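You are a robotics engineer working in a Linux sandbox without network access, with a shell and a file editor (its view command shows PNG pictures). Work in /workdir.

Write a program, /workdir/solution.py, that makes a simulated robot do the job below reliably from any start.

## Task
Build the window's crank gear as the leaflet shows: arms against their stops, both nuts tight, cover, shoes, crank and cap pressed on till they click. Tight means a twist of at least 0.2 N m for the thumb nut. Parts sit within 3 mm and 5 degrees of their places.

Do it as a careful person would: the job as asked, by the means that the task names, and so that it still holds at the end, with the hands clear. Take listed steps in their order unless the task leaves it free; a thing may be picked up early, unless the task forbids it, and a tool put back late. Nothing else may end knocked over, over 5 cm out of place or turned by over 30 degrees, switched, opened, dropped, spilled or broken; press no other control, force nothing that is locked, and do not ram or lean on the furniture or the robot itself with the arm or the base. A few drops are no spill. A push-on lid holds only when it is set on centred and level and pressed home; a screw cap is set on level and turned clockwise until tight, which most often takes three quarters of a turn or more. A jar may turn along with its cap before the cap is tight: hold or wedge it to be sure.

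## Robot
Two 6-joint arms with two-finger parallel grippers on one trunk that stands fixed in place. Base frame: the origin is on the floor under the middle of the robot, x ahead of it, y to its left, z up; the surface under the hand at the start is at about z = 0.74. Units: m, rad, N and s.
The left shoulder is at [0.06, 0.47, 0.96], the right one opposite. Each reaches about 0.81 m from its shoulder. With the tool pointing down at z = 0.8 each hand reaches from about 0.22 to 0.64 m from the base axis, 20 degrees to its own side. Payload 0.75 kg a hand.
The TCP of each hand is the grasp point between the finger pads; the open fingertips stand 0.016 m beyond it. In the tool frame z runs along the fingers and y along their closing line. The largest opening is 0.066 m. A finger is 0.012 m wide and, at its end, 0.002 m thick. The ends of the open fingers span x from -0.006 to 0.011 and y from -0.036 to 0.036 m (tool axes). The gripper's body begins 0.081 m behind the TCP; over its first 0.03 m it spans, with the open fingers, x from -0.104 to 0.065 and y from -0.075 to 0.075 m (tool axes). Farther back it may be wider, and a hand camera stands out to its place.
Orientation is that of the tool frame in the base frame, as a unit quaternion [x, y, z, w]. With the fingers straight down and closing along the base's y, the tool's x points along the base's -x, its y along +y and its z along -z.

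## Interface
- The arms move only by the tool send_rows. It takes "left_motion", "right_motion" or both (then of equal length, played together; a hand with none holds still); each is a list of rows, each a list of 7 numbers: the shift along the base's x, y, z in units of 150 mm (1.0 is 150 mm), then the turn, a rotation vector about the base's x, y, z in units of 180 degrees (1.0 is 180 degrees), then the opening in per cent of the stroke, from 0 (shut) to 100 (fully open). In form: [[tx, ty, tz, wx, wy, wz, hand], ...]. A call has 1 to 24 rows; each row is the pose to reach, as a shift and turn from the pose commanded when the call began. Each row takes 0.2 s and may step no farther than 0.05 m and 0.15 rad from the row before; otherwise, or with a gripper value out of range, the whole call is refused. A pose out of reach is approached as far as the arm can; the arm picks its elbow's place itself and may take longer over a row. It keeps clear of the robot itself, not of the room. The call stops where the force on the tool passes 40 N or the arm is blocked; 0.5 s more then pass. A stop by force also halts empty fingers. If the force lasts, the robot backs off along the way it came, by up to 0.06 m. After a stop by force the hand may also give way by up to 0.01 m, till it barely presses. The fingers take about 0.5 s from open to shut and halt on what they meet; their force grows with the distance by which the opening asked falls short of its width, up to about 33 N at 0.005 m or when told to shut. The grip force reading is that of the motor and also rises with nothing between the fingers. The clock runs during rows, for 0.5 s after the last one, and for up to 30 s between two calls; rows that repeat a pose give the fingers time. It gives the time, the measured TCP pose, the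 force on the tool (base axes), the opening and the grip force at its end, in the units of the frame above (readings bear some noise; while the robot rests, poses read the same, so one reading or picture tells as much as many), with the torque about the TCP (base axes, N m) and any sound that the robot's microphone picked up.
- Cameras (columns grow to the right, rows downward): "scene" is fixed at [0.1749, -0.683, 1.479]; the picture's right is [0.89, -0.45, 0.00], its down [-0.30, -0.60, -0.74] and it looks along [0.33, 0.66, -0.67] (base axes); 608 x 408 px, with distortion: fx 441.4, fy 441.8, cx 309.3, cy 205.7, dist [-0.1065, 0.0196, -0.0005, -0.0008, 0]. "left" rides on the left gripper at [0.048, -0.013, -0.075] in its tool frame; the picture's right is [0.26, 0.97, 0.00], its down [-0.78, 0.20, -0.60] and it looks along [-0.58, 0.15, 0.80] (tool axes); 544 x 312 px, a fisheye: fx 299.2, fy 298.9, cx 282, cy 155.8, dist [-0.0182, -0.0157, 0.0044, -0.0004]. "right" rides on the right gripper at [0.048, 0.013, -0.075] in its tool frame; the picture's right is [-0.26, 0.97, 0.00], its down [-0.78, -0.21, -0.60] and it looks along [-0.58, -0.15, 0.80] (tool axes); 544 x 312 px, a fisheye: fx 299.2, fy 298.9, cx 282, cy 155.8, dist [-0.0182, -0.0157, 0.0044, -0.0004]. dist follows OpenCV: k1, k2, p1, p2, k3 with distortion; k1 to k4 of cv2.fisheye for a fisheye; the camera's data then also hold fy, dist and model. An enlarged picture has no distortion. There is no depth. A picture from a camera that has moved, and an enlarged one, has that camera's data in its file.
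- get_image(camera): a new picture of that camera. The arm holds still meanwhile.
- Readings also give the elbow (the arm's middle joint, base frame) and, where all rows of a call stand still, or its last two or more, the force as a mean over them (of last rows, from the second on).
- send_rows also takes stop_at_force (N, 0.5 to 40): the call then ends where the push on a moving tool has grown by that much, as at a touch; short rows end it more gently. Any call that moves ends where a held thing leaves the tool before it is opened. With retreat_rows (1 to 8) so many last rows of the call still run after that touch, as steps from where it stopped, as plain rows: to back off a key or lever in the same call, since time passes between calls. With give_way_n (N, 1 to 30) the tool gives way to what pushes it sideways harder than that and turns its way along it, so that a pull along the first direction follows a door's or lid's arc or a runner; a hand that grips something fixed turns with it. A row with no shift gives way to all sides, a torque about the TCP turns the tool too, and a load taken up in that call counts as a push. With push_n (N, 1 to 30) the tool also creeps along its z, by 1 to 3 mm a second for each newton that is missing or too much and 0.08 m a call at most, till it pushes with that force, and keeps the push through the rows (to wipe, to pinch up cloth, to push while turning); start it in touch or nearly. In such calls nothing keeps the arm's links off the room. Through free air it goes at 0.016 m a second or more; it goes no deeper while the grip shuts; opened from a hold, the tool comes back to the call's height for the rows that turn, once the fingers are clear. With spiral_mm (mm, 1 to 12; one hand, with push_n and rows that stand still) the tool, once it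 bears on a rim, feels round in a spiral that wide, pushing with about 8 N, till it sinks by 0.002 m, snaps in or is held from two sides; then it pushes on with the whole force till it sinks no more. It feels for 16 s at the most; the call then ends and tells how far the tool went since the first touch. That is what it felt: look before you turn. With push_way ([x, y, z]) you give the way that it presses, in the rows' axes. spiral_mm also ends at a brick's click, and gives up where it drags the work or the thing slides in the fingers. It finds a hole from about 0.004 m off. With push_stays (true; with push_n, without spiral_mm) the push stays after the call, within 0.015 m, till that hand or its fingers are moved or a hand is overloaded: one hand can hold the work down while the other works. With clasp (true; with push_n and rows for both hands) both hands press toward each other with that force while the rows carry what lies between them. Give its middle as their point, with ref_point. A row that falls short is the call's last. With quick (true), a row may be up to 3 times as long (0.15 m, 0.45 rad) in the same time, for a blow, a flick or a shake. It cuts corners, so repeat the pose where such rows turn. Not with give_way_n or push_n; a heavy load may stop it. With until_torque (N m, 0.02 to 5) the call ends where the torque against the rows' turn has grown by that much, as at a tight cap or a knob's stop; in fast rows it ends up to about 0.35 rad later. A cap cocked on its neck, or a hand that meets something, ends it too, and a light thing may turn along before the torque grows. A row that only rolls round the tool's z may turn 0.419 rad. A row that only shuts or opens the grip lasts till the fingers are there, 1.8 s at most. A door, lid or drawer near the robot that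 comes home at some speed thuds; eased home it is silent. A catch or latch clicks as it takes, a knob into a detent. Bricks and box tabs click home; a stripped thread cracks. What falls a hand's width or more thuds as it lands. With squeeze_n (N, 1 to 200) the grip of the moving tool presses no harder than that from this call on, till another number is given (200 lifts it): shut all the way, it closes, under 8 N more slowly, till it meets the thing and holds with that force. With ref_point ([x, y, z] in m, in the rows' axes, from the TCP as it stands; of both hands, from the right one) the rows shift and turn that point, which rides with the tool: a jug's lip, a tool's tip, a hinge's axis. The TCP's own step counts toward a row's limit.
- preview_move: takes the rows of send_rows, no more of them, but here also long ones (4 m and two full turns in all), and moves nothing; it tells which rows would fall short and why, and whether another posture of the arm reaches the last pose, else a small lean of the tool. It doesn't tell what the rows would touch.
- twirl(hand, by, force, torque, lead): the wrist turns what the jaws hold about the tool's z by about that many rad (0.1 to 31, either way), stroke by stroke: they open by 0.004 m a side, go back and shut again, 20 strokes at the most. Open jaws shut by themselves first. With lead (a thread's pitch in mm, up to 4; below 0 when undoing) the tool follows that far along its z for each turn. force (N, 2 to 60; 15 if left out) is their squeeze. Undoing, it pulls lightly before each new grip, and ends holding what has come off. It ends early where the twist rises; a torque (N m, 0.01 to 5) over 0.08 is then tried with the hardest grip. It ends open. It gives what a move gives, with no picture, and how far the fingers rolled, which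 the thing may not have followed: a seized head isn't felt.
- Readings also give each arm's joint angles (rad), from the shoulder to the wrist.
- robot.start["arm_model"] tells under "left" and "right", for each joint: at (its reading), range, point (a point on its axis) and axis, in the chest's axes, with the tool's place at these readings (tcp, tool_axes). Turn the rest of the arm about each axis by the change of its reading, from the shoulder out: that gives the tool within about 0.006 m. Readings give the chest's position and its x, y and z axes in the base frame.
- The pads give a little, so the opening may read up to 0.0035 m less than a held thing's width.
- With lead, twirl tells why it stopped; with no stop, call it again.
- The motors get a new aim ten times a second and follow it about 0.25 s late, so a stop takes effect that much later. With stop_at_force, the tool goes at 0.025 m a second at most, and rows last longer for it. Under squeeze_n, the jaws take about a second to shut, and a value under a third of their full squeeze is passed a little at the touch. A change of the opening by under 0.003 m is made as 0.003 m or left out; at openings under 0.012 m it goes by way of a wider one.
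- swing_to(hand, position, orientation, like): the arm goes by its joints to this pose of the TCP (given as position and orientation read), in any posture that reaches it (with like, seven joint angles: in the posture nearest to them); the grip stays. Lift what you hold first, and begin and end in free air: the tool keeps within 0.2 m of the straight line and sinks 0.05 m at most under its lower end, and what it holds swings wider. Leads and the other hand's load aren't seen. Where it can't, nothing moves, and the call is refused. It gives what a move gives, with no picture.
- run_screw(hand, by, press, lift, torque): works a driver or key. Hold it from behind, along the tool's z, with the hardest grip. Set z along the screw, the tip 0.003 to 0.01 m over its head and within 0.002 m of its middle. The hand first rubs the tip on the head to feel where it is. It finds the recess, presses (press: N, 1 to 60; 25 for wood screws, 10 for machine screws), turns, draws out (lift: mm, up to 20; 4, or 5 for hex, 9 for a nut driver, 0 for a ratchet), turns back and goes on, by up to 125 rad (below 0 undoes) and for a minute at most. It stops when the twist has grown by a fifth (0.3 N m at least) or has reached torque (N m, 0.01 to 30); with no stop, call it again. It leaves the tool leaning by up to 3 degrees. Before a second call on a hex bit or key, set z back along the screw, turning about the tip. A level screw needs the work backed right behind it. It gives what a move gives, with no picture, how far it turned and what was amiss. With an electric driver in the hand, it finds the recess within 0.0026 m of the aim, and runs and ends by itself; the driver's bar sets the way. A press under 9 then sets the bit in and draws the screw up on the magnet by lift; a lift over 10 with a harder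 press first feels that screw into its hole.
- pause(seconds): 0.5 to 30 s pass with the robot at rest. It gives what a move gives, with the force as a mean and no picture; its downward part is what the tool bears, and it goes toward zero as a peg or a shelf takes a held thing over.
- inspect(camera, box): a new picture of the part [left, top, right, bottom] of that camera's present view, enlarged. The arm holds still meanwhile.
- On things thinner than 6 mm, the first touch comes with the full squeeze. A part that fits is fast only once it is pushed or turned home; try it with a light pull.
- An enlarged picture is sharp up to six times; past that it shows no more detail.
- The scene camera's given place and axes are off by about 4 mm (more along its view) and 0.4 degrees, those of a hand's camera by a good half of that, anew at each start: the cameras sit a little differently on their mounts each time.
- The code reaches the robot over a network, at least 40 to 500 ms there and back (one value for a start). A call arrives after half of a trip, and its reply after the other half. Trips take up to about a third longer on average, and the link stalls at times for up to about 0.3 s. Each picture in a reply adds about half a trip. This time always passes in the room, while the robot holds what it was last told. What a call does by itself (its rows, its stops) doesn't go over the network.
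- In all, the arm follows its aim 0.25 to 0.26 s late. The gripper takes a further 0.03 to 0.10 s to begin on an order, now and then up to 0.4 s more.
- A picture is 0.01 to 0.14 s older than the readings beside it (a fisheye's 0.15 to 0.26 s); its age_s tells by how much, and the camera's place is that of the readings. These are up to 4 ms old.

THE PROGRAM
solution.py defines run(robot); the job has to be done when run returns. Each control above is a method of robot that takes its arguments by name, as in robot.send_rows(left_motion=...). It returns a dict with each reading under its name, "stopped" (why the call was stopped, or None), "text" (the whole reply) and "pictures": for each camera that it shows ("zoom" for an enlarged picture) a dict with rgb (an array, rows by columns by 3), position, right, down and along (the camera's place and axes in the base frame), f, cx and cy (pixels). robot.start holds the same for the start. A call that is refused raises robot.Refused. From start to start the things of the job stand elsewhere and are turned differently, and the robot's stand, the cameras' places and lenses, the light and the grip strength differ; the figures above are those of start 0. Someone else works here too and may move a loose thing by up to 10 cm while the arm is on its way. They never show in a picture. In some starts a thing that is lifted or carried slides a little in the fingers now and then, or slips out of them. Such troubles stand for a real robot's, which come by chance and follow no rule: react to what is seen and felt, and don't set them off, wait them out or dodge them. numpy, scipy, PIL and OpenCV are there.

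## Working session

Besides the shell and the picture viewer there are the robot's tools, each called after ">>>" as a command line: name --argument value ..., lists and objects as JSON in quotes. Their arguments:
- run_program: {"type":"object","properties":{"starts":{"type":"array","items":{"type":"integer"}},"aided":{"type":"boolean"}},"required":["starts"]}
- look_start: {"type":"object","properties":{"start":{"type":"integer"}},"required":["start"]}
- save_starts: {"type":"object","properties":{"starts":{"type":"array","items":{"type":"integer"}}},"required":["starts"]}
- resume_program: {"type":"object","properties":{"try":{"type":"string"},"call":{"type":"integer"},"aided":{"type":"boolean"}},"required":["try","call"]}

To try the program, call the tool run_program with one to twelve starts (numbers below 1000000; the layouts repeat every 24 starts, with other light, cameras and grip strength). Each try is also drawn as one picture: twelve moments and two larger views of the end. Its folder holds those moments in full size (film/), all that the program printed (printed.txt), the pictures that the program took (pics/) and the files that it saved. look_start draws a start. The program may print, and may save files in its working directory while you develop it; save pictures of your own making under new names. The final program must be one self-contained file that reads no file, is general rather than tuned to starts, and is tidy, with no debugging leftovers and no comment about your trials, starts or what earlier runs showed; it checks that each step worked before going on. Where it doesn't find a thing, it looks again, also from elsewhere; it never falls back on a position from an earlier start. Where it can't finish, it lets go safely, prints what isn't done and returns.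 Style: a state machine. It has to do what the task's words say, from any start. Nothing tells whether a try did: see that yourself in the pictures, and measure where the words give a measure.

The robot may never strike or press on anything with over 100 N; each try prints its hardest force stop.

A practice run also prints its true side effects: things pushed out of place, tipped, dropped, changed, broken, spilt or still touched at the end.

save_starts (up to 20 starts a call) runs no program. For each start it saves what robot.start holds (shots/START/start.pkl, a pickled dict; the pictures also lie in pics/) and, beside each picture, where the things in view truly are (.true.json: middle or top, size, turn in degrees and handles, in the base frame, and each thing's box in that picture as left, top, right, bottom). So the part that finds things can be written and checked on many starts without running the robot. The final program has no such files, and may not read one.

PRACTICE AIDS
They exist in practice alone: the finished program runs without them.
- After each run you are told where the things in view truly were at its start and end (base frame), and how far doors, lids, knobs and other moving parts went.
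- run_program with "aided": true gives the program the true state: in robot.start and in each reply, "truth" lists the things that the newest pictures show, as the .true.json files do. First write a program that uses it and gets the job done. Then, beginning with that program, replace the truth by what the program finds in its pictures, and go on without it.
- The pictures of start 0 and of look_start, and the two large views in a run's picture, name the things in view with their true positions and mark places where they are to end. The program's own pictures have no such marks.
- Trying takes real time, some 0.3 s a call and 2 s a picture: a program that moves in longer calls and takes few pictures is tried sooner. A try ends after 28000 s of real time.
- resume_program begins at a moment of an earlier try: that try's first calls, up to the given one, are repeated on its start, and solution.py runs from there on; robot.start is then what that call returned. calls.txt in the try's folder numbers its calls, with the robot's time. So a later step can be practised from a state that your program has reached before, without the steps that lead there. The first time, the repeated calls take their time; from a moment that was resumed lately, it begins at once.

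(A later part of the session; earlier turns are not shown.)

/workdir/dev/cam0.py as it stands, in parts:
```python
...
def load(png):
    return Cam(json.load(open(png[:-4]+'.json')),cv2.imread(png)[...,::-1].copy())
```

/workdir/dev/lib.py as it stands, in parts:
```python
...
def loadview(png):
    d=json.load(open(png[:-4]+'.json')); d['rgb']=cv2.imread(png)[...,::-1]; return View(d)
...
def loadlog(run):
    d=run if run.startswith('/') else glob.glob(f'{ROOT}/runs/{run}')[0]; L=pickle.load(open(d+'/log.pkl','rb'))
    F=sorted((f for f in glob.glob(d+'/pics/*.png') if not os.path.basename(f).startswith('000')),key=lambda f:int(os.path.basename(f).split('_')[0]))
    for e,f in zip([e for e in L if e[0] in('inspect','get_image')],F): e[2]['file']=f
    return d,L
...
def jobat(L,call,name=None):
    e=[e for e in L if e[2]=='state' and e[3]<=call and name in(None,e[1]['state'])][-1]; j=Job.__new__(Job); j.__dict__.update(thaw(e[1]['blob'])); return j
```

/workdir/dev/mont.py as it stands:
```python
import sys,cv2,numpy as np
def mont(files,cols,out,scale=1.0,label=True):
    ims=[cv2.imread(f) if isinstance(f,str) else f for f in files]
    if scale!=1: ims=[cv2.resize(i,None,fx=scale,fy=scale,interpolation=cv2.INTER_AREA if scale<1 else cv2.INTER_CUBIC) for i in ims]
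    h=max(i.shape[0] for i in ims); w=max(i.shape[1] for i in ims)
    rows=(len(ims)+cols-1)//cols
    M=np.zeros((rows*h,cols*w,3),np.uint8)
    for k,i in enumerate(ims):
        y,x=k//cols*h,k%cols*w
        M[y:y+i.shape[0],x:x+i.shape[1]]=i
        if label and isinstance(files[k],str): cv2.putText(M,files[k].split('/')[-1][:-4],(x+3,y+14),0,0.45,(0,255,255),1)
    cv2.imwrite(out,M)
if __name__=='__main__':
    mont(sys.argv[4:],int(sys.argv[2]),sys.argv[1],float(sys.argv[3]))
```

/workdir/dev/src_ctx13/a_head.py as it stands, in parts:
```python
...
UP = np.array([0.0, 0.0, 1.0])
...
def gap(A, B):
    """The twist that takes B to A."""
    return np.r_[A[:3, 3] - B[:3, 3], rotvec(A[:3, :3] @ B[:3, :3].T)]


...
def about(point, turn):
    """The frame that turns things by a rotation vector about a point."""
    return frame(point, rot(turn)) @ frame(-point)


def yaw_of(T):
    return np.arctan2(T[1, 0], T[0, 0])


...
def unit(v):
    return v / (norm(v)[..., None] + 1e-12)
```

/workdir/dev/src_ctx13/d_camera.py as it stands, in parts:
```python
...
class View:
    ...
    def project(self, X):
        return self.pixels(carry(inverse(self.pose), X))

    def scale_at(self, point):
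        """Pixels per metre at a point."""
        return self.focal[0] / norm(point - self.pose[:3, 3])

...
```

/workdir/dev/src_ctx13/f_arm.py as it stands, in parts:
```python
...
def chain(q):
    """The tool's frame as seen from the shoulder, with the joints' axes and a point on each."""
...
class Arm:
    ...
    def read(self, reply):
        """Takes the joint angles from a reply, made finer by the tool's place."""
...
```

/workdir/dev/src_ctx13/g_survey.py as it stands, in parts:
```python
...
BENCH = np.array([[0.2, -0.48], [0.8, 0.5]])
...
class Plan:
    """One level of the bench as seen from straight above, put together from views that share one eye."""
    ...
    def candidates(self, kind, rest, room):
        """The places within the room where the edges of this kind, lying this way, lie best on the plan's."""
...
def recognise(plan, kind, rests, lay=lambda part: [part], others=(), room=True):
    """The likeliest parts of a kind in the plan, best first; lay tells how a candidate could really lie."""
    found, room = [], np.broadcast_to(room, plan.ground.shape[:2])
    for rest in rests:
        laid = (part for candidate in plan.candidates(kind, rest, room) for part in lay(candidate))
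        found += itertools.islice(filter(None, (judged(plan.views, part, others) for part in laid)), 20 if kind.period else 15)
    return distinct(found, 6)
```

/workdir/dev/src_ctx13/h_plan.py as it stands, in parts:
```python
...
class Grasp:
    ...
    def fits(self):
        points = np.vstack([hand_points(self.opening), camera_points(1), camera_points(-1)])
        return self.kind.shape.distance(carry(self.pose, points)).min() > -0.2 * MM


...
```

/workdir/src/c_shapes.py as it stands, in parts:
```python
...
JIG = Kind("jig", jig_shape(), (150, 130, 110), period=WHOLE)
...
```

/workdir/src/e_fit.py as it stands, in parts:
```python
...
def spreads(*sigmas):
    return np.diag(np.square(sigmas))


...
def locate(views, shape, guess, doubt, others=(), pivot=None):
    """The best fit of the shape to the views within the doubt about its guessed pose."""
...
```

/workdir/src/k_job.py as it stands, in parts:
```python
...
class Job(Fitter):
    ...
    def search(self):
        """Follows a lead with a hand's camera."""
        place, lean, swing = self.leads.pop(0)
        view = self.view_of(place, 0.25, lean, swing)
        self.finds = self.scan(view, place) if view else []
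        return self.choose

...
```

```bash
cd /workdir/dev; cat > a_tmp.py <<'EOF'
from lib import *
def limbs(side,q):
    sh=np.array([0.06,0.47*side,0.96]); T,ax,pts=chain(q)
    c=np.array([0*UP,pts[2],pts[3],T[:3,3]])+sh
    return np.vstack([np.linspace(a,b,12) for a,b in zip(c,c[1:])])
ims=[]
for r in ['031_start113','031_start114','024_start34','026_start14','025_start79','031_start110']:
    f=sorted(glob.glob(f'/workdir/runs/{r}/pics/*_scene.png'))[-1]
    v=loadview(f); im=v.rgb[...,::-1].copy()
    if r.endswith('110'): im=cv2.resize(cv2.imread(sorted(glob.glob(f'/workdir/runs/{r}/film/*'))[5]),(608,408))
    for s in (1,-1):
        for p in limbs(s,np.array([1.4*s,-0.3,1.95,0,1.3,0]))[::3]:
            if (p-v.pose[:3,3])@v.pose[:3,2]>0.05:
                u=v.project(p); 
                if np.abs(u).max()<2000: cv2.circle(im,tuple(int(x) for x in u),int(0.03*v.scale_at(p)),(0,255,255),1)
    ims.append(im)
cv2.imwrite('/tmp/m.png',np.vstack([np.hstack(ims[:3]),np.hstack(ims[3:])]))
EOF
python a_tmp.py
```

```text
(no output)
```

View /tmp/m.png

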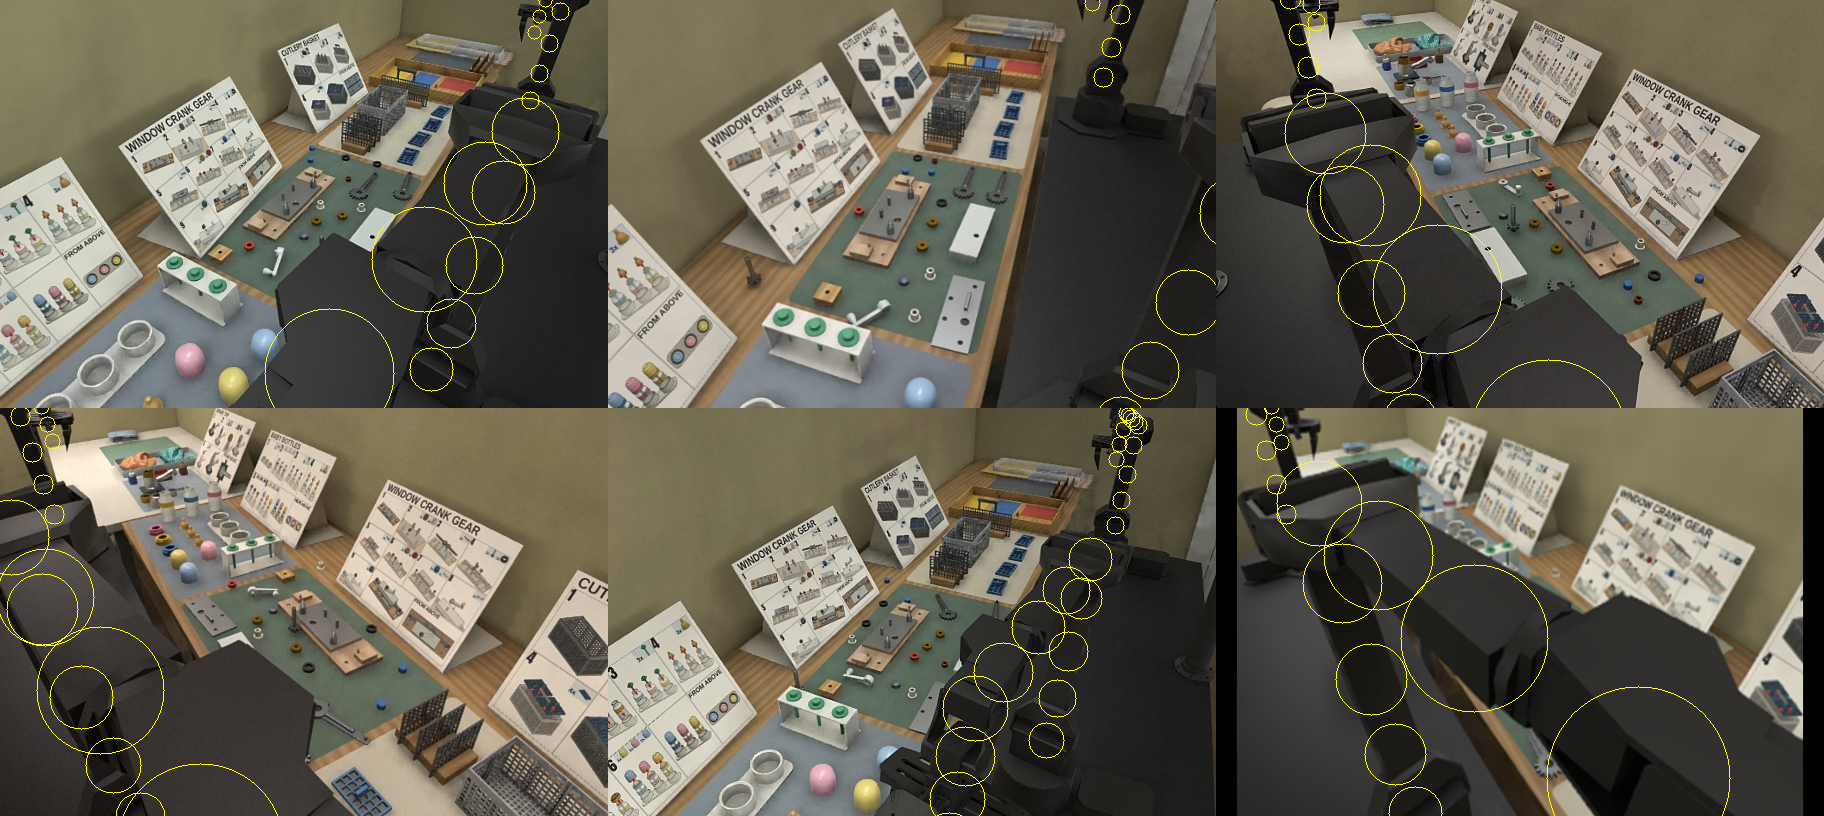

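```bash
cd /workdir/dev; cat > a_tmp.py <<'EOF'
from lib import *
import re
def limbs(side,q):
    sh=np.array([0.06,0.47*side,0.96]); T,ax,pts=chain(q)
    c=np.array([0*UP,pts[2],pts[3],T[:3,3]])+sh
    return np.vstack([np.linspace(a,b,10) for a,b in zip(c,c[1:])])
cams={}
for f in glob.glob('/workdir/runs/*_start*/pics/000_scene.json'):
    cams[int(re.search(r'start(\d+)/pics',f).group(1))]=np.array(json.load(open(f))['position'])
cams['a']=np.array([-0.05,-0.7,1.36]);cams['b']=np.array([-0.08,-0.9,1.45]);cams['c']=np.array([-0.05,-0.5,1.45]);cams['d']=np.array([-0.15,-0.6,1.6])
G=np.array([(x,y,0.74) for x in np.linspace(0.27,0.7,10) for y in np.linspace(-0.38,0.35,16)])
def share(eye,q):
    P=np.vstack([limbs(s,q*[s,1,1,1,1,1]) for s in(1,-1)])-eye
    d=unit(G-eye); t=np.maximum(d@P.T,0); dist=np.sqrt(np.maximum((P**2).sum(1)-t**2,0))
    return (dist.min(1)<0.05).mean()
for w,s,e in[(1.4,-0.3,1.95),(2.1,-0.3,1.95),(2.1,0,1.65),(2.1,0.3,1.35),(2.5,0,1.65),(2.5,0.3,1.35),(2.8,0.3,1.35),(2.5,0.5,1.15),(2.2,0.6,1.05)]:
    q=np.array([w,s,e,0,1.3,0]); r={k:share(c,q) for k,c in cams.items()}
    print((w,s,e),limbs(1,q)[-1],{k:round(float(v),2) for k,v in r.items() if v>0.01})
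EOF
python a_tmp.py
```

```text
(1.4, -0.3, 1.95) [0.11 0.77 1.04] {110: 1.0, 113: 0.34, 14: 0.15, 79: 0.24, 34: 0.42, 'a': 0.94, 'b': 0.93, 'c': 0.34, 'd': 0.28}
(2.1, -0.3, 1.95) [-0.09  0.73  1.04] {110: 0.11, 113: 0.02, 34: 0.03, 72: 0.01, 'a': 0.63, 'b': 0.19, 'c': 0.38, 'd': 0.26}
(2.1, 0, 1.65) [-0.14  0.81  1.04] {110: 0.03, 'a': 0.64, 'b': 0.16, 'd': 0.07}
(2.1, 0.3, 1.35) [-0.18  0.89  1.01] {'a': 0.22, 'b': 0.06}
(2.5, 0, 1.65) [-0.26  0.71  1.04] {'a': 0.33, 'b': 0.1, 'c': 0.01, 'd': 0.07}
(2.5, 0.3, 1.35) [-0.33  0.76  1.01] {}
(2.8, 0.3, 1.35) [-0.39  0.63  1.01] {}
(2.5, 0.5, 1.15) [-0.37  0.79  0.97] {}
(2.2, 0.6, 1.05) [-0.27  0.92  0.95] {}
```

```bash
cd /workdir/dev; cat > a_tmp.py <<'EOF'
from lib import *
for r in ['031_start110','031_start111','031_start113','031_start115']:
    d,L=loadlog(r)
    try: J=jobat(L,60).jig
    except Exception as e: J=None
    for side in('left','right'):
        v=loadview(f'{d}/pics/000_{side}.png'); t=time.time()
        f=recognise(Plan([v],BENCH),JIG,JIG.rests)
        print(r,side,[(round(float(p.merit),2),p.pose[:3,3].round(3),round(float(np.degrees(yaw_of(p.pose))),1)) for p in f[:2]],None if J is None else (J.pose[:3,3].round(3),round(float(np.degrees(yaw_of(J.pose))),1)),round(time.time()-t,1))
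EOF
python a_tmp.py; cd ..; python dev/brief.py 2>&1 | head -5; for k in 109 111 113 115 116 119; do echo == $k; grep -n "SETBACK\|event" runs/031_start$k/notes.txt | grep -v "heard" | cut -c1-160; done
```

```text
031_start110 left [(0.27, array([ 0.73, -0.03,  0.74]), 160.5), (0.26, array([0.6 , 0.38, 0.74]), -144.9)] None 43.3
031_start110 right [(0.36, array([ 0.53, -0.07,  0.74]), -91.9), (0.3, array([ 0.68, -0.26,  0.74]), 82.3)] None 47.7
031_start111 left [(0.26, array([0.72, 0.12, 0.74]), 160.9), (0.22, array([ 0.53, -0.02,  0.74]), -86.6)] (array([ 0.54, -0.04,  0.74]), -90.0) 41.2
031_start111 right [(0.34, array([ 0.54, -0.02,  0.74]), -90.2), (0.3, array([ 0.65, -0.02,  0.74]), 20.0)] (array([ 0.54, -0.04,  0.74]), -90.0) 56.3
031_start113 left [(0.39, array([0.53, 0.07, 0.74]), -93.8), (0.29, array([0.72, 0.02, 0.74]), 160.7)] (array([0.54, 0.05, 0.74]), -90.4) 54.7
031_start113 right [(0.27, array([ 0.56, -0.32,  0.74]), 155.4), (0.27, array([ 0.62, -0.06,  0.74]), 19.6)] (array([0.54, 0.05, 0.74]), -90.4) 49.1
031_start115 left [(0.2, array([0.65, 0.15, 0.74]), -18.9), (0.19, array([0.67, 0.14, 0.74]), -19.0)] (array([ 0.59, -0.04,  0.74]), -89.5) 47.8
031_start115 right [(0.48, array([ 0.59, -0.04,  0.74]), -95.5), (0.34, array([ 0.59, -0.04,  0.74]), 84.2)] (array([ 0.59, -0.04,  0.74]), -89.5) 67.6
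== 109
137:184 409s SETBACK text=the toothed arm is not under the hand
157:203 453s SETBACK text=the toothed arm is not under the hand
== 111
590:857 1992s event text=['stopped in row 5 (right hand): the held thing left the tool; the commanded pose is now the measured one']
592:858 1994s SETBACK text=the fingers lost the thumb nut
881:1201 2706s SETBACK text=the cap is not under the hand
== 113
216:255 689s SETBACK text=the toothed arm is not under the hand
== 115
== 116
186:273 662s SETBACK text=the toothed arm is not under the hand
== 119
80:80 413s SETBACK text=the fingers do not get to the spacer ring
```

```bash
cd /workdir/dev; cat > a_tmp.py <<'EOF'
from lib import *
def glimpse(view):
    eye=view.pose[:3,3]; fits=[]
    for c in Plan([view],BENCH).candidates(JIG,JIG.rests[0],np.ones((980,600),bool))[:5]:
        fits.append(locate([view],*c.body,spreads(0.005,0.005,0.008,0.06,0.06,0.06),pivot=c.pose[:3,3]))
    fit=max(fits,key=lambda f:f.score)
    pose=about(eye,np.cross(fit.pose[:3,2],UP))@fit.pose
    return [round(f.score,2) for f in fits],pose
for r in ['031_start111','031_start113','031_start115']:
    d,L=loadlog(r); J=jobat(L,60).jig
    for side in('left','right'):
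        v=loadview(f'{d}/pics/000_{side}.png'); t=time.time()
        s,p=glimpse(v); print(r,side,s,gap(p,J.pose)*1000,round(time.time()-t,1),flush=True)
EOF
timeout 150 python a_tmp.py; cd ..; sed -n 125,160p runs/031_start109/notes.txt | cut -c1-170; sed -n 205,217p runs/031_start113/notes.txt | cut -c1-170;  sed -n 176,187p runs/031_start116/notes.txt | cut -c1-170; sed -n 872,895p runs/031_start111/notes.txt | cut -c1-170
```

```text
176 @check
177 390s sight score=0.75 twist=[0.1 -0.0 0.2 0.0 0.4 -0.7] count=439
177 390s check score=0.51 twist=[-0.4 0.2 1.1 7.7 0.7 -0.0] misfit=0.21
177 @choose
177 @pick
177 @look
180 400s spot score=0.71 poorest=0.69 twist=[-1.8 -2.7 -0.6 1.4 -0.6 -2.8] misfit=0.45 ev=[182] flip=False
180 400s review kind=toothed arm score=0.60 poorest=0.54 twist=[-1.4 -2.0 -0.4 0.6 -1.9 -4.8]
180 400s ===== kind=toothed arm moves=[('right', 6.6)] lean=40.32
180 @fetch
182 407s take score=0.53 twist=[1.4 0.4 -0.2 -1.3 0.8 13.0] swell=0.0m
184 409s take score=0.39 twist=[1.4 2.5 0.3 -6.1 1.3 5.6] swell=1.1m
184 409s SETBACK text=the toothed arm is not under the hand
184 @recover
186 @choose
186 @search
189 420s review kind=cover score=0.76 poorest=0.57 twist=[0.1 -1.7 1.0 -0.3 -2.4 0.2]
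189 420s review kind=toothed arm score=0.62 poorest=0.56 twist=[0.1 -0.6 -0.4 0.4 0.5 -1.0]
189 420s scan found=[('toothed arm', 0.72)]
189 @choose
189 @verify
191 428s spot score=0.79 poorest=0.75 twist=[-0.1 0.5 -0.7 0.0 1.1 -1.1] misfit=0.92 ev=[220] flip=False
191 @choose
191 @pick
191 @look
193 434s spot score=0.80 poorest=0.76 twist=[0.0 -0.1 -0.6 0.4 0.9 -0.1] misfit=1.06 ev=[223] flip=False
193 434s review kind=toothed arm score=0.65 poorest=0.58 twist=[-0.3 -0.2 0.3 0.7 0.2 1.5]
193 434s ===== kind=toothed arm moves=[('right', 7.2)] lean=35.35
193 @fetch
196 443s take score=0.60 twist=[1.0 0.6 -1.2 -0.2 4.4 3.0] swell=-1.0m
198 446s take score=0.47 twist=[0.9 1.6 -0.7 0.1 6.2 4.7] swell=0.1m
203 453s take score=0.38 twist=[0.9 2.5 -0.4 -1.0 1.7 1.0] swell=0.6m
203 453s SETBACK text=the toothed arm is not under the hand
203 @recover
205 @choose
205 @search
243 659s down planned=2.0m off=[-0.7 -0.9 0.8 0.9 5.8 -1.1] force=[0.6 1.7 0.4]
244 661s down planned=-1.5m off=[-0.7 -0.2 0.2 3.4 3.6 -1.4] force=[-3.1 -1.5 2.8]
245 662s down planned=-4.0m off=[-0.5 0.4 -0.9 3.5 3.3 -1.8] force=[-9.2 -9.2 6.5]
247 @choose
247 @pick
247 @look
252 684s spot score=0.64 poorest=0.59 twist=[-1.3 1.7 0.1 2.5 1.6 -14.1] misfit=0.69 ev=[145] flip=False
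252 684s review kind=thumb nut score=0.85 poorest=0.83 twist=[-0.1 -0.7 0.2 -2.5 1.9 -0.0]
252 684s ===== kind=toothed arm moves=[('left', 1.0)] lean=23.83
252 @fetch
255 689s take score=47.4m twist=[-1.6 -1.2 -0.2 0.2 0.4 -22.6] swell=-0.2m
255 689s SETBACK text=the toothed arm is not under the hand
255 @recover
266 640s sight score=0.77 twist=[0.0 0.3 0.3 0.1 0.8 -0.2] count=500
266 640s check score=0.54 twist=[0.2 -0.5 0.8 3.1 -8.9 0.0] misfit=0.20
266 @choose
266 @pick
266 @look
269 651s spot score=0.72 poorest=0.69 twist=[-0.9 -3.1 -0.1 0.2 -2.3 1.2] misfit=0.50 ev=[186] flip=False
269 651s ===== kind=toothed arm moves=[('right', 7.7)] lean=40.27
269 @fetch
271 659s take score=0.43 twist=[-0.2 -1.4 -0.5 4.6 0.8 1.9] swell=-1.1m
273 662s take score=0.39 twist=[-0.3 -1.1 0.1 5.1 -1.1 8.5] swell=-0.4m
273 662s SETBACK text=the toothed arm is not under the hand
273 @recover
1194 2693s align kind=shoe turn=3.6m seen=True
1194 @choose
1194 @pick
1194 @look
1196 2697s spot score=0.71 poorest=0.64 twist=[3.3 -0.4 -0.5 1.0 2.2 -0.0] misfit=0.37 ev=[33, 28] flip=False
1196 2697s ===== kind=cap moves=[('left', 2.0)] lean=35.08
1196 @fetch
1199 2704s take score=0.68 twist=[-1.6 0.5 -0.1 -0.2 0.8 -0.0] swell=0.9m
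1201 2706s take score=0.13 twist=[2.1 -2.3 -0.1 -0.0 0.3 -0.0] swell=-0.9m
1201 2706s SETBACK text=the cap is not under the hand
1201 @recover
1203 @choose
1203 @search
1206 2717s scan found=[('cap', 0.53), ('cap', 0.51)]
1206 @choose
1206 @verify
1208 2749s spot score=0.71 poorest=0.70 twist=[1.2 -0.6 0.3 -0.3 0.5 -0.0] misfit=0.41 ev=[33, 30] flip=False
1208 @choose
1208 @pick
1208 @look
1210 2753s spot score=0.67 poorest=0.65 twist=[-0.3 0.1 0.5 -0.8 0.5 -0.0] misfit=0.39 ev=[29, 26] flip=False
1210 2753s ===== kind=cap moves=[('left', 2.5)] lean=29.90
1210 @fetch
1213 2759s take score=0.70 twist=[-0.5 0.2 -0.5 -0.4 1.8 -0.0] swell=-0.7mTraceback (most recent call last):
  File "/workdir/dev/a_tmp.py", line 13, in <module>
    s,p=glimpse(v); print(r,side,s,gap(p,J.pose)*1000,round(time.time()-t,1),flush=True)
        ~~~~~~~^^^
  File "/workdir/dev/a_tmp.py", line 4, in glimpse
    for c in Plan([view],BENCH).candidates(JIG,JIG.rests[0],np.ones((980,600),bool))[:5]:
             ~~~~~~~~~~~~~~~~~~~~~~~~~~~~~^^^^^^^^^^^^^^^^^^^^^^^^^^^^^^^^^^^^^^^^^^
  File "/workdir/src/g_survey.py", line 158, in candidates
    score = cv2.matchTemplate(window, stencil, cv2.TM_CCORR) * free
            ~~~~~~~~~~~~~~~~~~~~~~~~~~~~~~~~~~~~~~~~~~~~~~~~~^~~~~~
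ValueError: operands could not be broadcast together with shapes (44,43) (44,42) 
```

```bash
cd /workdir/dev; python see.py 031_start109 184:take 203:take w=0 s=1 >/dev/null; cp /tmp/m.png /tmp/m1.png;  python see.py 031_start116 271:take 273:take w=0 s=1 >/dev/null; cp /tmp/m.png /tmp/m2.png; python see.py 031_start113 252:spot 255:take w=0 s=1 >/dev/null; cp /tmp/m.png /tmp/m3.png; python see.py 031_start111 1199:take 1201:take w=0 s=1 >/dev/null; cp /tmp/m.png /tmp/m4.png; python - <<'EOF'
import cv2,numpy as np
ims=[cv2.imread(f'/tmp/m{i}.png') for i in (1,2,3,4)]; print([i.shape for i in ims])
w=min(i.shape[1] for i in ims); cv2.imwrite('/tmp/m.png',np.vstack([i[:,:w] for i in ims]))
EOF
sed -i 's/np.ones((980,600),bool)/np.ones((981,601),bool)/' a_tmp.py; (timeout 200 python a_tmp.py > /tmp/o1.txt 2>&1 &)
```

```text
[(312, 1632, 3), (312, 1632, 3), (312, 1632, 3), (312, 1632, 3)]
```

View /tmp/m.png

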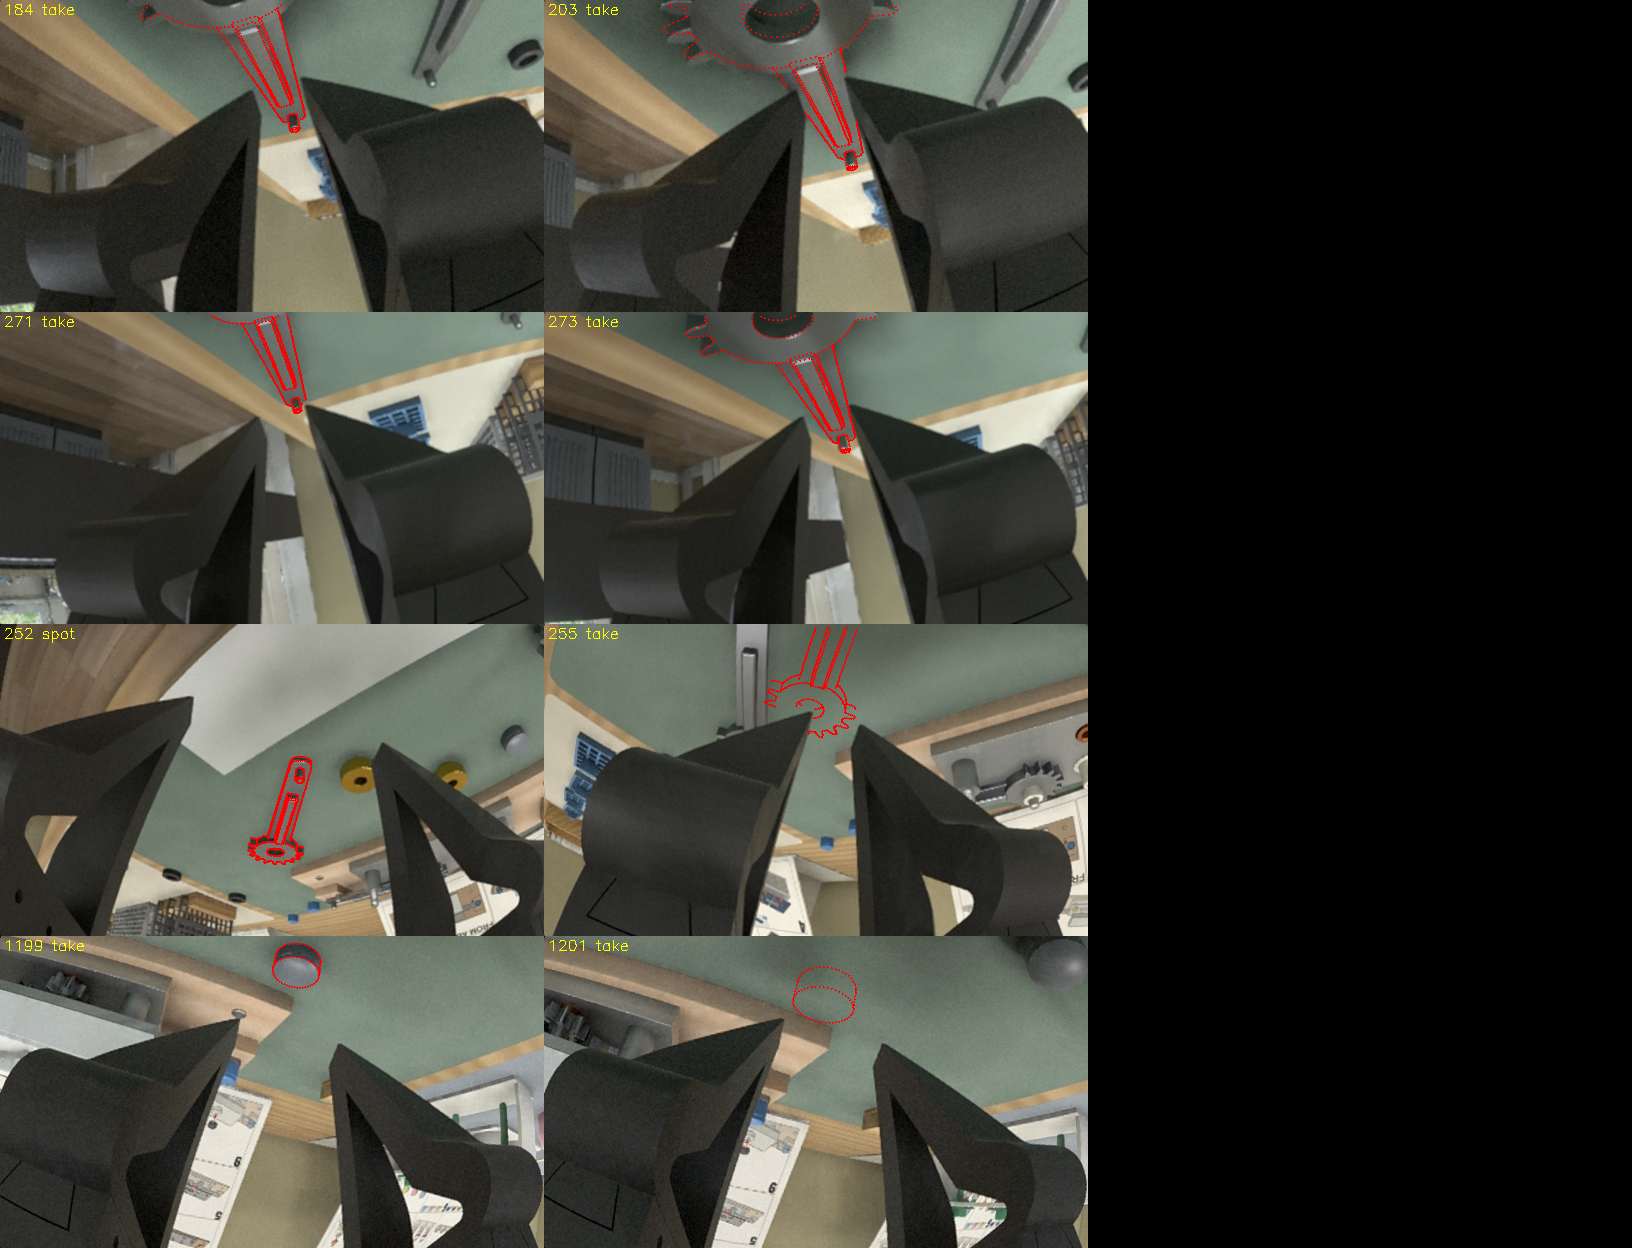

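```bash
cd /workdir/dev; cat > a_tmp2.py <<'EOF'
import glob,re
for f in sorted(glob.glob('/workdir/runs/0[23][0-9]_start*/notes.txt')):
    if f.split('/')[3]<'022': continue
    L=open(f).read().splitlines(); kind=''
    for i,l in enumerate(L):
        m=re.search(r'===== kind=(.*?) moves',l)
        if m: kind=m.group(1)
        m=re.search(r' (take|study|check|height) score=([\d.]+)(m?)',l)
        if m:
            s=float(m.group(2))/(1000 if m.group(3) else 1)
            m2=re.search(r'lscore=([\d.]+)(m?)',l)
            if m2: s=max(s,float(m2.group(1))/(1000 if m2.group(2) else 1))
            if s<{'take':0.42,'study':0.4,'check':0.48,'height':0.45}[m.group(1)]: print(f.split('/')[3][:13],l.split()[0],m.group(1),kind,round(s,2),'SETB'*('SETBACK' in L[i+1]),end=' | ')
EOF
python a_tmp2.py; echo; cat /tmp/o1.txt
```

```text
022_start10 235 check toothed arm 0.47  | 022_start10 1076 take cap 0.02 SETB | 022_start2 1027 check cap 0.44  | 022_start28 825 take shoe 0.34 SETB | 022_start3 42 take bearing 0.21 SETB | 022_start3 1101 take cap 0.16 SETB | 022_start3 1120 take cap 0.04 SETB | 022_start3 1127 take cap 0.34 SETB | 022_start6 1048 check crank 0.43  | 022_start8 1069 check crank 0.46  | 024_start0 62 take bearing 0.36 SETB | 024_start0 244 check bushing 0.21  | 024_start0 247 check bushing 0.13  | 024_start0 249 check bushing 0.12  | 024_start0 251 check bushing 0.14 SETB | 024_start25 35 take bearing 0.15 SETB | 024_start25 291 check toothed arm 0.47  | 024_start25 376 take spacer ring 0.13 SETB | 024_start25 387 take spacer ring 0.1 SETB | 024_start25 413 take spacer ring 0.17 SETB | 024_start25 451 take spacer ring 0.28 SETB | 024_start3 173 check bushing 0.41  | 024_start3 176 check bushing 0.32  | 024_start3 178 check bushing 0.42  | 024_start3 180 check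 bushing 0.25 SETB | 024_start30 98 check bushing 0.36  | 024_start30 101 check bushing 0.36  | 024_start30 103 check bushing 0.32  | 024_start30 105 check bushing 0.34 SETB | 024_start30 168 take bushing 0.07 SETB | 024_start32 63 take bearing 0.35 SETB | 024_start32 83 take bearing 0.4 SETB | 024_start32 95 take bearing 0.36 SETB | 024_start32 111 take bearing 0.24 SETB | 024_start32 131 take bearing 0.23 SETB | 024_start33 149 check bushing 0.24  | 024_start33 152 check bushing 0.19  | 024_start33 154 check bushing 0.15  | 024_start33 156 check bushing 0.15 SETB | 024_start33 548 take cap 0.39 SETB | 024_start34 223 take bushing 0.19 SETB | 024_start34 240 take bushing 0.11 SETB | 024_start34 367 take toothed arm 0.0 SETB | 024_start34 386 take toothed arm 0.39 SETB | 024_start34 408 study toothed arm 0.25 SETB | 024_start35 977 take cover 0.29 SETB | 025_start74 1097 check crank 0.41  | 025_start75 984 check crank 0.41  | 025_start77 1006 check crank 0.44  | 025_start80 90 take bushing 0.06 SETB | 025_start80 1010 check crank 0.4  | 025_start81 709 take top plate 0.16 SETB | 025_start81 1483 check crank 0.38  | 025_start82 978 check crank 0.39  | 025_start82 1026 take cap 0.31 SETB | 026_start12 1065 check crank 0.43  | 026_start14 105 take bushing 0.04 SETB | 026_start16 286 check toothed arm 0.22  | 026_start16 289 check toothed arm 0.4  | 026_start16 291 check toothed arm 0.38  | 026_start16 293 check toothed arm 0.39 SETB | 026_start16 598 check thumb nut 0.41  | 026_start16 611 take thumb nut 0.25 SETB | 026_start16 614 check thumb nut 0.24  | 026_start16 617 check thumb nut 0.46  | 026_start16 620 take thumb nut 0.4  | 026_start16 622 take thumb nut 0.28 SETB | 026_start16 625 check thumb nut 0.23  | 026_start16 628 check thumb nut 0.44  | 026_start16 630 check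 thumb nut 0.38  | 026_start16 632 check thumb nut 0.41 SETB | 026_start19 454 take top plate 0.27 SETB | 026_start22 1283 check crank 0.47  | 030_start18 270 check toothed arm 0.3  | 030_start18 272 check toothed arm 0.34  | 030_start18 274 check toothed arm 0.46  | 030_start18 277 take toothed arm 0.36  | 030_start18 279 take toothed arm 0.32  | 030_start18 284 take toothed arm 0.3  | 030_start18 289 take toothed arm 0.32  | 030_start18 294 take toothed arm 0.3  | 030_start18 299 take toothed arm 0.32  | 030_start18 304 take toothed arm 0.3  | 030_start18 310 check toothed arm 0.34  | 030_start18 312 check toothed arm 0.35  | 030_start18 314 check toothed arm 0.42  | 031_start108 1050 check crank 0.45  | 031_start109 184 take toothed arm 0.39 SETB | 031_start109 203 take toothed arm 0.38 SETB | 031_start109 980 check crank 0.44  | 031_start111 1201 take cap 0.13 SETB | 031_start113 255 take toothed arm 0.05 SETB | 031_start116 273 take toothed arm 0.39 SETB | 031_start117 1023 check crank 0.35  | 
```

```bash
cd /workdir; cat /tmp/o1.txt; for k in 108 109 111 112 113 114 115 116 117 118 119; do echo -n "$k: "; grep " tighten " runs/031_start$k/notes.txt | sed 's/.*twists=//' | tr '\n' ' '; echo; done; sed -n 570,625p runs/031_start111/notes.txt | cut -c1-170
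```

```text
108: [-0.01, 0.01, 0.05, 0.06] [0.05, -0.04, 0.09, 0.04] [0.12, 0.22, 0.43] [-0.01, 0.03, 0.01, 0.02] [-0.02, 0.06, -0.0, 0.05] [-0.01, 0.24, 0.01] [0.34] 
109: [0.03, -0.03, -0.03, -0.07] [-0.02, 0.05, 0.02, 0.11] [-0.07, 0.47] [0.51] 
111: [0.01, -0.04, 0.03, -0.01] [0.01, -0.01, -0.01, 0.01] [0.12, 0.03, 0.24, 0.35] [0.27, 0.06] [0.21, 0.19] [0.35] 
112: [0.06, 0.11, -0.0, 0.17] [-0.04, 0.25, 0.18] [0.16, 0.35] [0.46] 
113: [-0.09, 0.03, 0.05, -0.02] [-0.03, 0.06, 0.11, 0.08] [0.09, 0.3] [0.04, 0.06, 0.09, 0.34] 
114: [0.01, 0.06, 0.01, 0.02] [0.09, 0.24, 0.39] [0.46] 
115: [-0.02, -0.02, 0.04, 0.08] [0.12, 0.04, 0.45] [0.03, -0.05, -0.03, -0.07] [0.09, 0.16, -0.04] [0.15, 0.31] 
116: [0.05, -0.05, -0.0, -0.02] [0.04, 0.05, 0.04, 0.21] [-0.1, 0.21, 0.23] [-0.09, 0.23, 0.16] [-0.01, 0.32] [0.48] 
117: [0.04, 0.02, -0.01, -0.03] [-0.01, 0.02, 0.04, 0.01] [-0.06, 0.04, 0.21, 0.4] [0.02, 0.17, -0.01] [0.28, 0.42] 
118: [0.05, 0.02, 0.01, 0.17] [-0.03, 0.2, 0.2] [0.15, 0.1, 0.22, 0.07] [0.16, 0.04] [0.04, 0.21, 0.39] 
119: [0.01, 0.02, -0.02, 0.01] [0.01, 0.02, -0.02, 0.05] [0.03, 0.27, 0.16] [0.18, -0.02] [0.23, -0.04] [0.21, -0.07] [0.03, 0.07, 0.02, 0.15] [0.06, 0.33] 
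833 1940s landed miss=[1.9 0.4 1.6]
838 1950s take score=0.76 twist=[0.2 -0.8 0.8 -12.2 31.1 -0.0] swell=0.4m
838 1950s landed miss=[-0.1 2.0 -0.0]
839 1950s sight score=0.77 twist=[0.1 0.1 -0.1 0.9 0.8 -2.4] count=500
839 1950s height score=0.72 twist=[-0.1 -0.3 0.1 -0.0 3.3 0.0] height=0.4m
840 1954s turn to=1.34 off=[1.5 0.8 0.5 0.5] twist=62.3m tq=90.0m f=[10.7 6.8 -2.9] width=[32.9]
841 1956s turn to=1.04 off=[1.8 1.1 1.3 2.9] twist=58.6m tq=70.0m f=[9.5 7.3 -2.8] width=[32.9]
842 1958s turn to=0.74 off=[0.6 1.1 -0.2 -2.5] twist=60.6m tq=70.0m f=[6.7 4.4 -4.3] width=[32.9]
843 1960s turn to=0.44 off=[1.8 0.2 2.4 0.4] twist=48.7m tq=70.0m f=[-7.8 -7.1 1.1] width=[32.9]
844 1963s turn to=1.64 off=[0.9 0.9 2.8 -6.2] twist=-27.5m tq=-60.0m f=[-8.7 -6.4 1.0] width=[32.9]
849 1974s turn to=1.34 off=[1.1 -0.4 -0.1 11.1] twist=0.33 tq=0.35 f=[12.0 7.7 -2.8] width=[24.1]
850 1976s turn to=1.04 off=[0.4 -1.7 0.0 1.8] twist=0.11 tq=0.11 f=[11.4 8.4 -3.5] width=[23.8]
850 1976s tighten twists=[0.27, 0.06]
851 1978s turn to=1.64 off=[0.6 1.6 1.7 -1.4] twist=-35.7m tq=-20.0m f=[3.4 3.1 1.7] width=[32.9]
852 1981s turn to=1.34 off=[1.3 4.2 1.5 13.6] twist=0.27 tq=0.35 f=[12.9 8.8 -5.4] width=[23.4]
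853 1983s turn to=1.04 off=[4.6 6.5 2.0 12.6] twist=0.25 tq=0.34 f=[19.7 15.0 -9.0] width=[21.0]
853 1983s tighten twists=[0.21, 0.19]
854 1986s turn to=1.64 off=[-0.1 0.9 2.3 -2.4] twist=-38.6m tq=-70.0m f=[-7.0 -5.2 1.3] width=[32.9]
855 1988s turn to=1.34 off=[1.3 4.0 2.7 13.2] twist=0.19 tq=0.26 f=[12.4 9.6 -3.2] width=[23.4]
856 1990s turn to=1.04 off=[4.5 6.3 3.1 11.5] twist=0.30 tq=0.37 f=[14.8 11.1 -9.6] width=[21.0]
857 1992s event text=['stopped in row 5 (right hand): the held thing left the tool; the commanded pose is now the measured one']
858 1994s turn to=0.74 off=[0.0 0.1 0.2 -0.5] twist=17.9m tq=20.0m f=[200.0 -200.0 -300.0] width=[0.0]
858 1994s SETBACK text=the fingers lost the thumb nut
858 @recover
860 @choose
860 @check
861 1998s sight score=0.68 twist=[0.5 -0.3 0.3 0.5 -1.2 0.4] count=500
861 1998s check score=0.72 twist=[-0.1 0.0 -0.3 -14.1 -4.6 0.0] misfit=1.44
861 @screw
861 1998s range side=right lo=0.44 hi=1.64 lean=10.00 price=6.78
864 2004s take score=0.80 twist=[-0.7 -0.9 2.1 14.6 -8.9 0.0] swell=1.2m
866 2006s take score=0.77 twist=[-0.5 -0.2 0.4 23.9 -26.2 -0.0] swell=0.2m
871 2015s take score=0.75 twist=[-0.8 -0.7 0.9 -7.1 -2.2 -0.0] swell=0.5m
871 2015s landed miss=[1.4 0.6 -0.2]
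872 2015s sight score=0.72 twist=[-0.7 0.4 -0.2 -0.4 1.5 0.2] count=500
872 2015s height score=0.72 twist=[0.1 -0.4 0.3 1.1 -0.9 0.0] height=0.4m
873 2020s turn to=1.34 off=[1.5 -0.7 -1.2 2.8] twist=61.8m tq=70.0m f=[10.1 7.8 -2.9] width=[32.9]
874 2022s turn to=1.04 off=[1.1 -0.3 -0.9 2.5] twist=24.7m tq=30.0m f=[10.1 7.5 -1.9] width=[32.9]
875 2023s turn to=0.74 off=[0.1 -1.2 -0.6 4.9] twist=97.2m tq=90.0m f=[10.6 7.4 -2.1] width=[32.9]
876 2025s turn to=0.44 off=[1.3 0.5 0.6 -2.1] twist=17.0m tq=30.0m f=[-6.4 -5.8 1.5] width=[32.9]
877 2029s turn to=1.64 off=[1.0 0.0 1.4 -2.7] twist=-65.4m tq=-90.0m f=[-9.2 -7.6 1.3] width=[32.9]
878 2031s turn to=1.34 off=[1.5 2.1 1.3 14.5] twist=0.41 tq=0.46 f=[12.8 8.7 -2.8] width=[23.4]
878 2031s tighten twists=[0.35]
881 2034s sight score=0.66 twist=[0.5 -0.3 0.3 0.9 1.1 -1.6] count=500
881 2034s height score=0.73 twist=[-0.3 -0.2 -0.3 4.1 -1.9 0.0] height=0.1m
883 @check
884 2039s sight score=0.76 twist=[0.2 0.0 0.1 -0.3 0.5 1.1] count=500
884 2039s check score=0.79 twist=[-0.4 -0.2 0.3 6.6 7.6 0.0] misfit=0.74
884 @choose
884 @pick
884 @look
887 2046s spot score=0.88 poorest=0.86 twist=[-0.7 -0.1 -0.2 1.2 -2.3 0.0] misfit=0.39 ev=[70, 34] flip=False
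887 2046s review kind=cap score=0.66 poorest=0.62 twist=[-0.6 0.5 -0.9 -0.1 0.2 -0.0]
887 2046s ===== kind=collar moves=[('right', 0.9)] lean=24.56
887 @fetch
890 2052s take score=0.86 twist=[-0.4 -0.4 0.1 0.0 1.3 0.0] swell=0.6m
```

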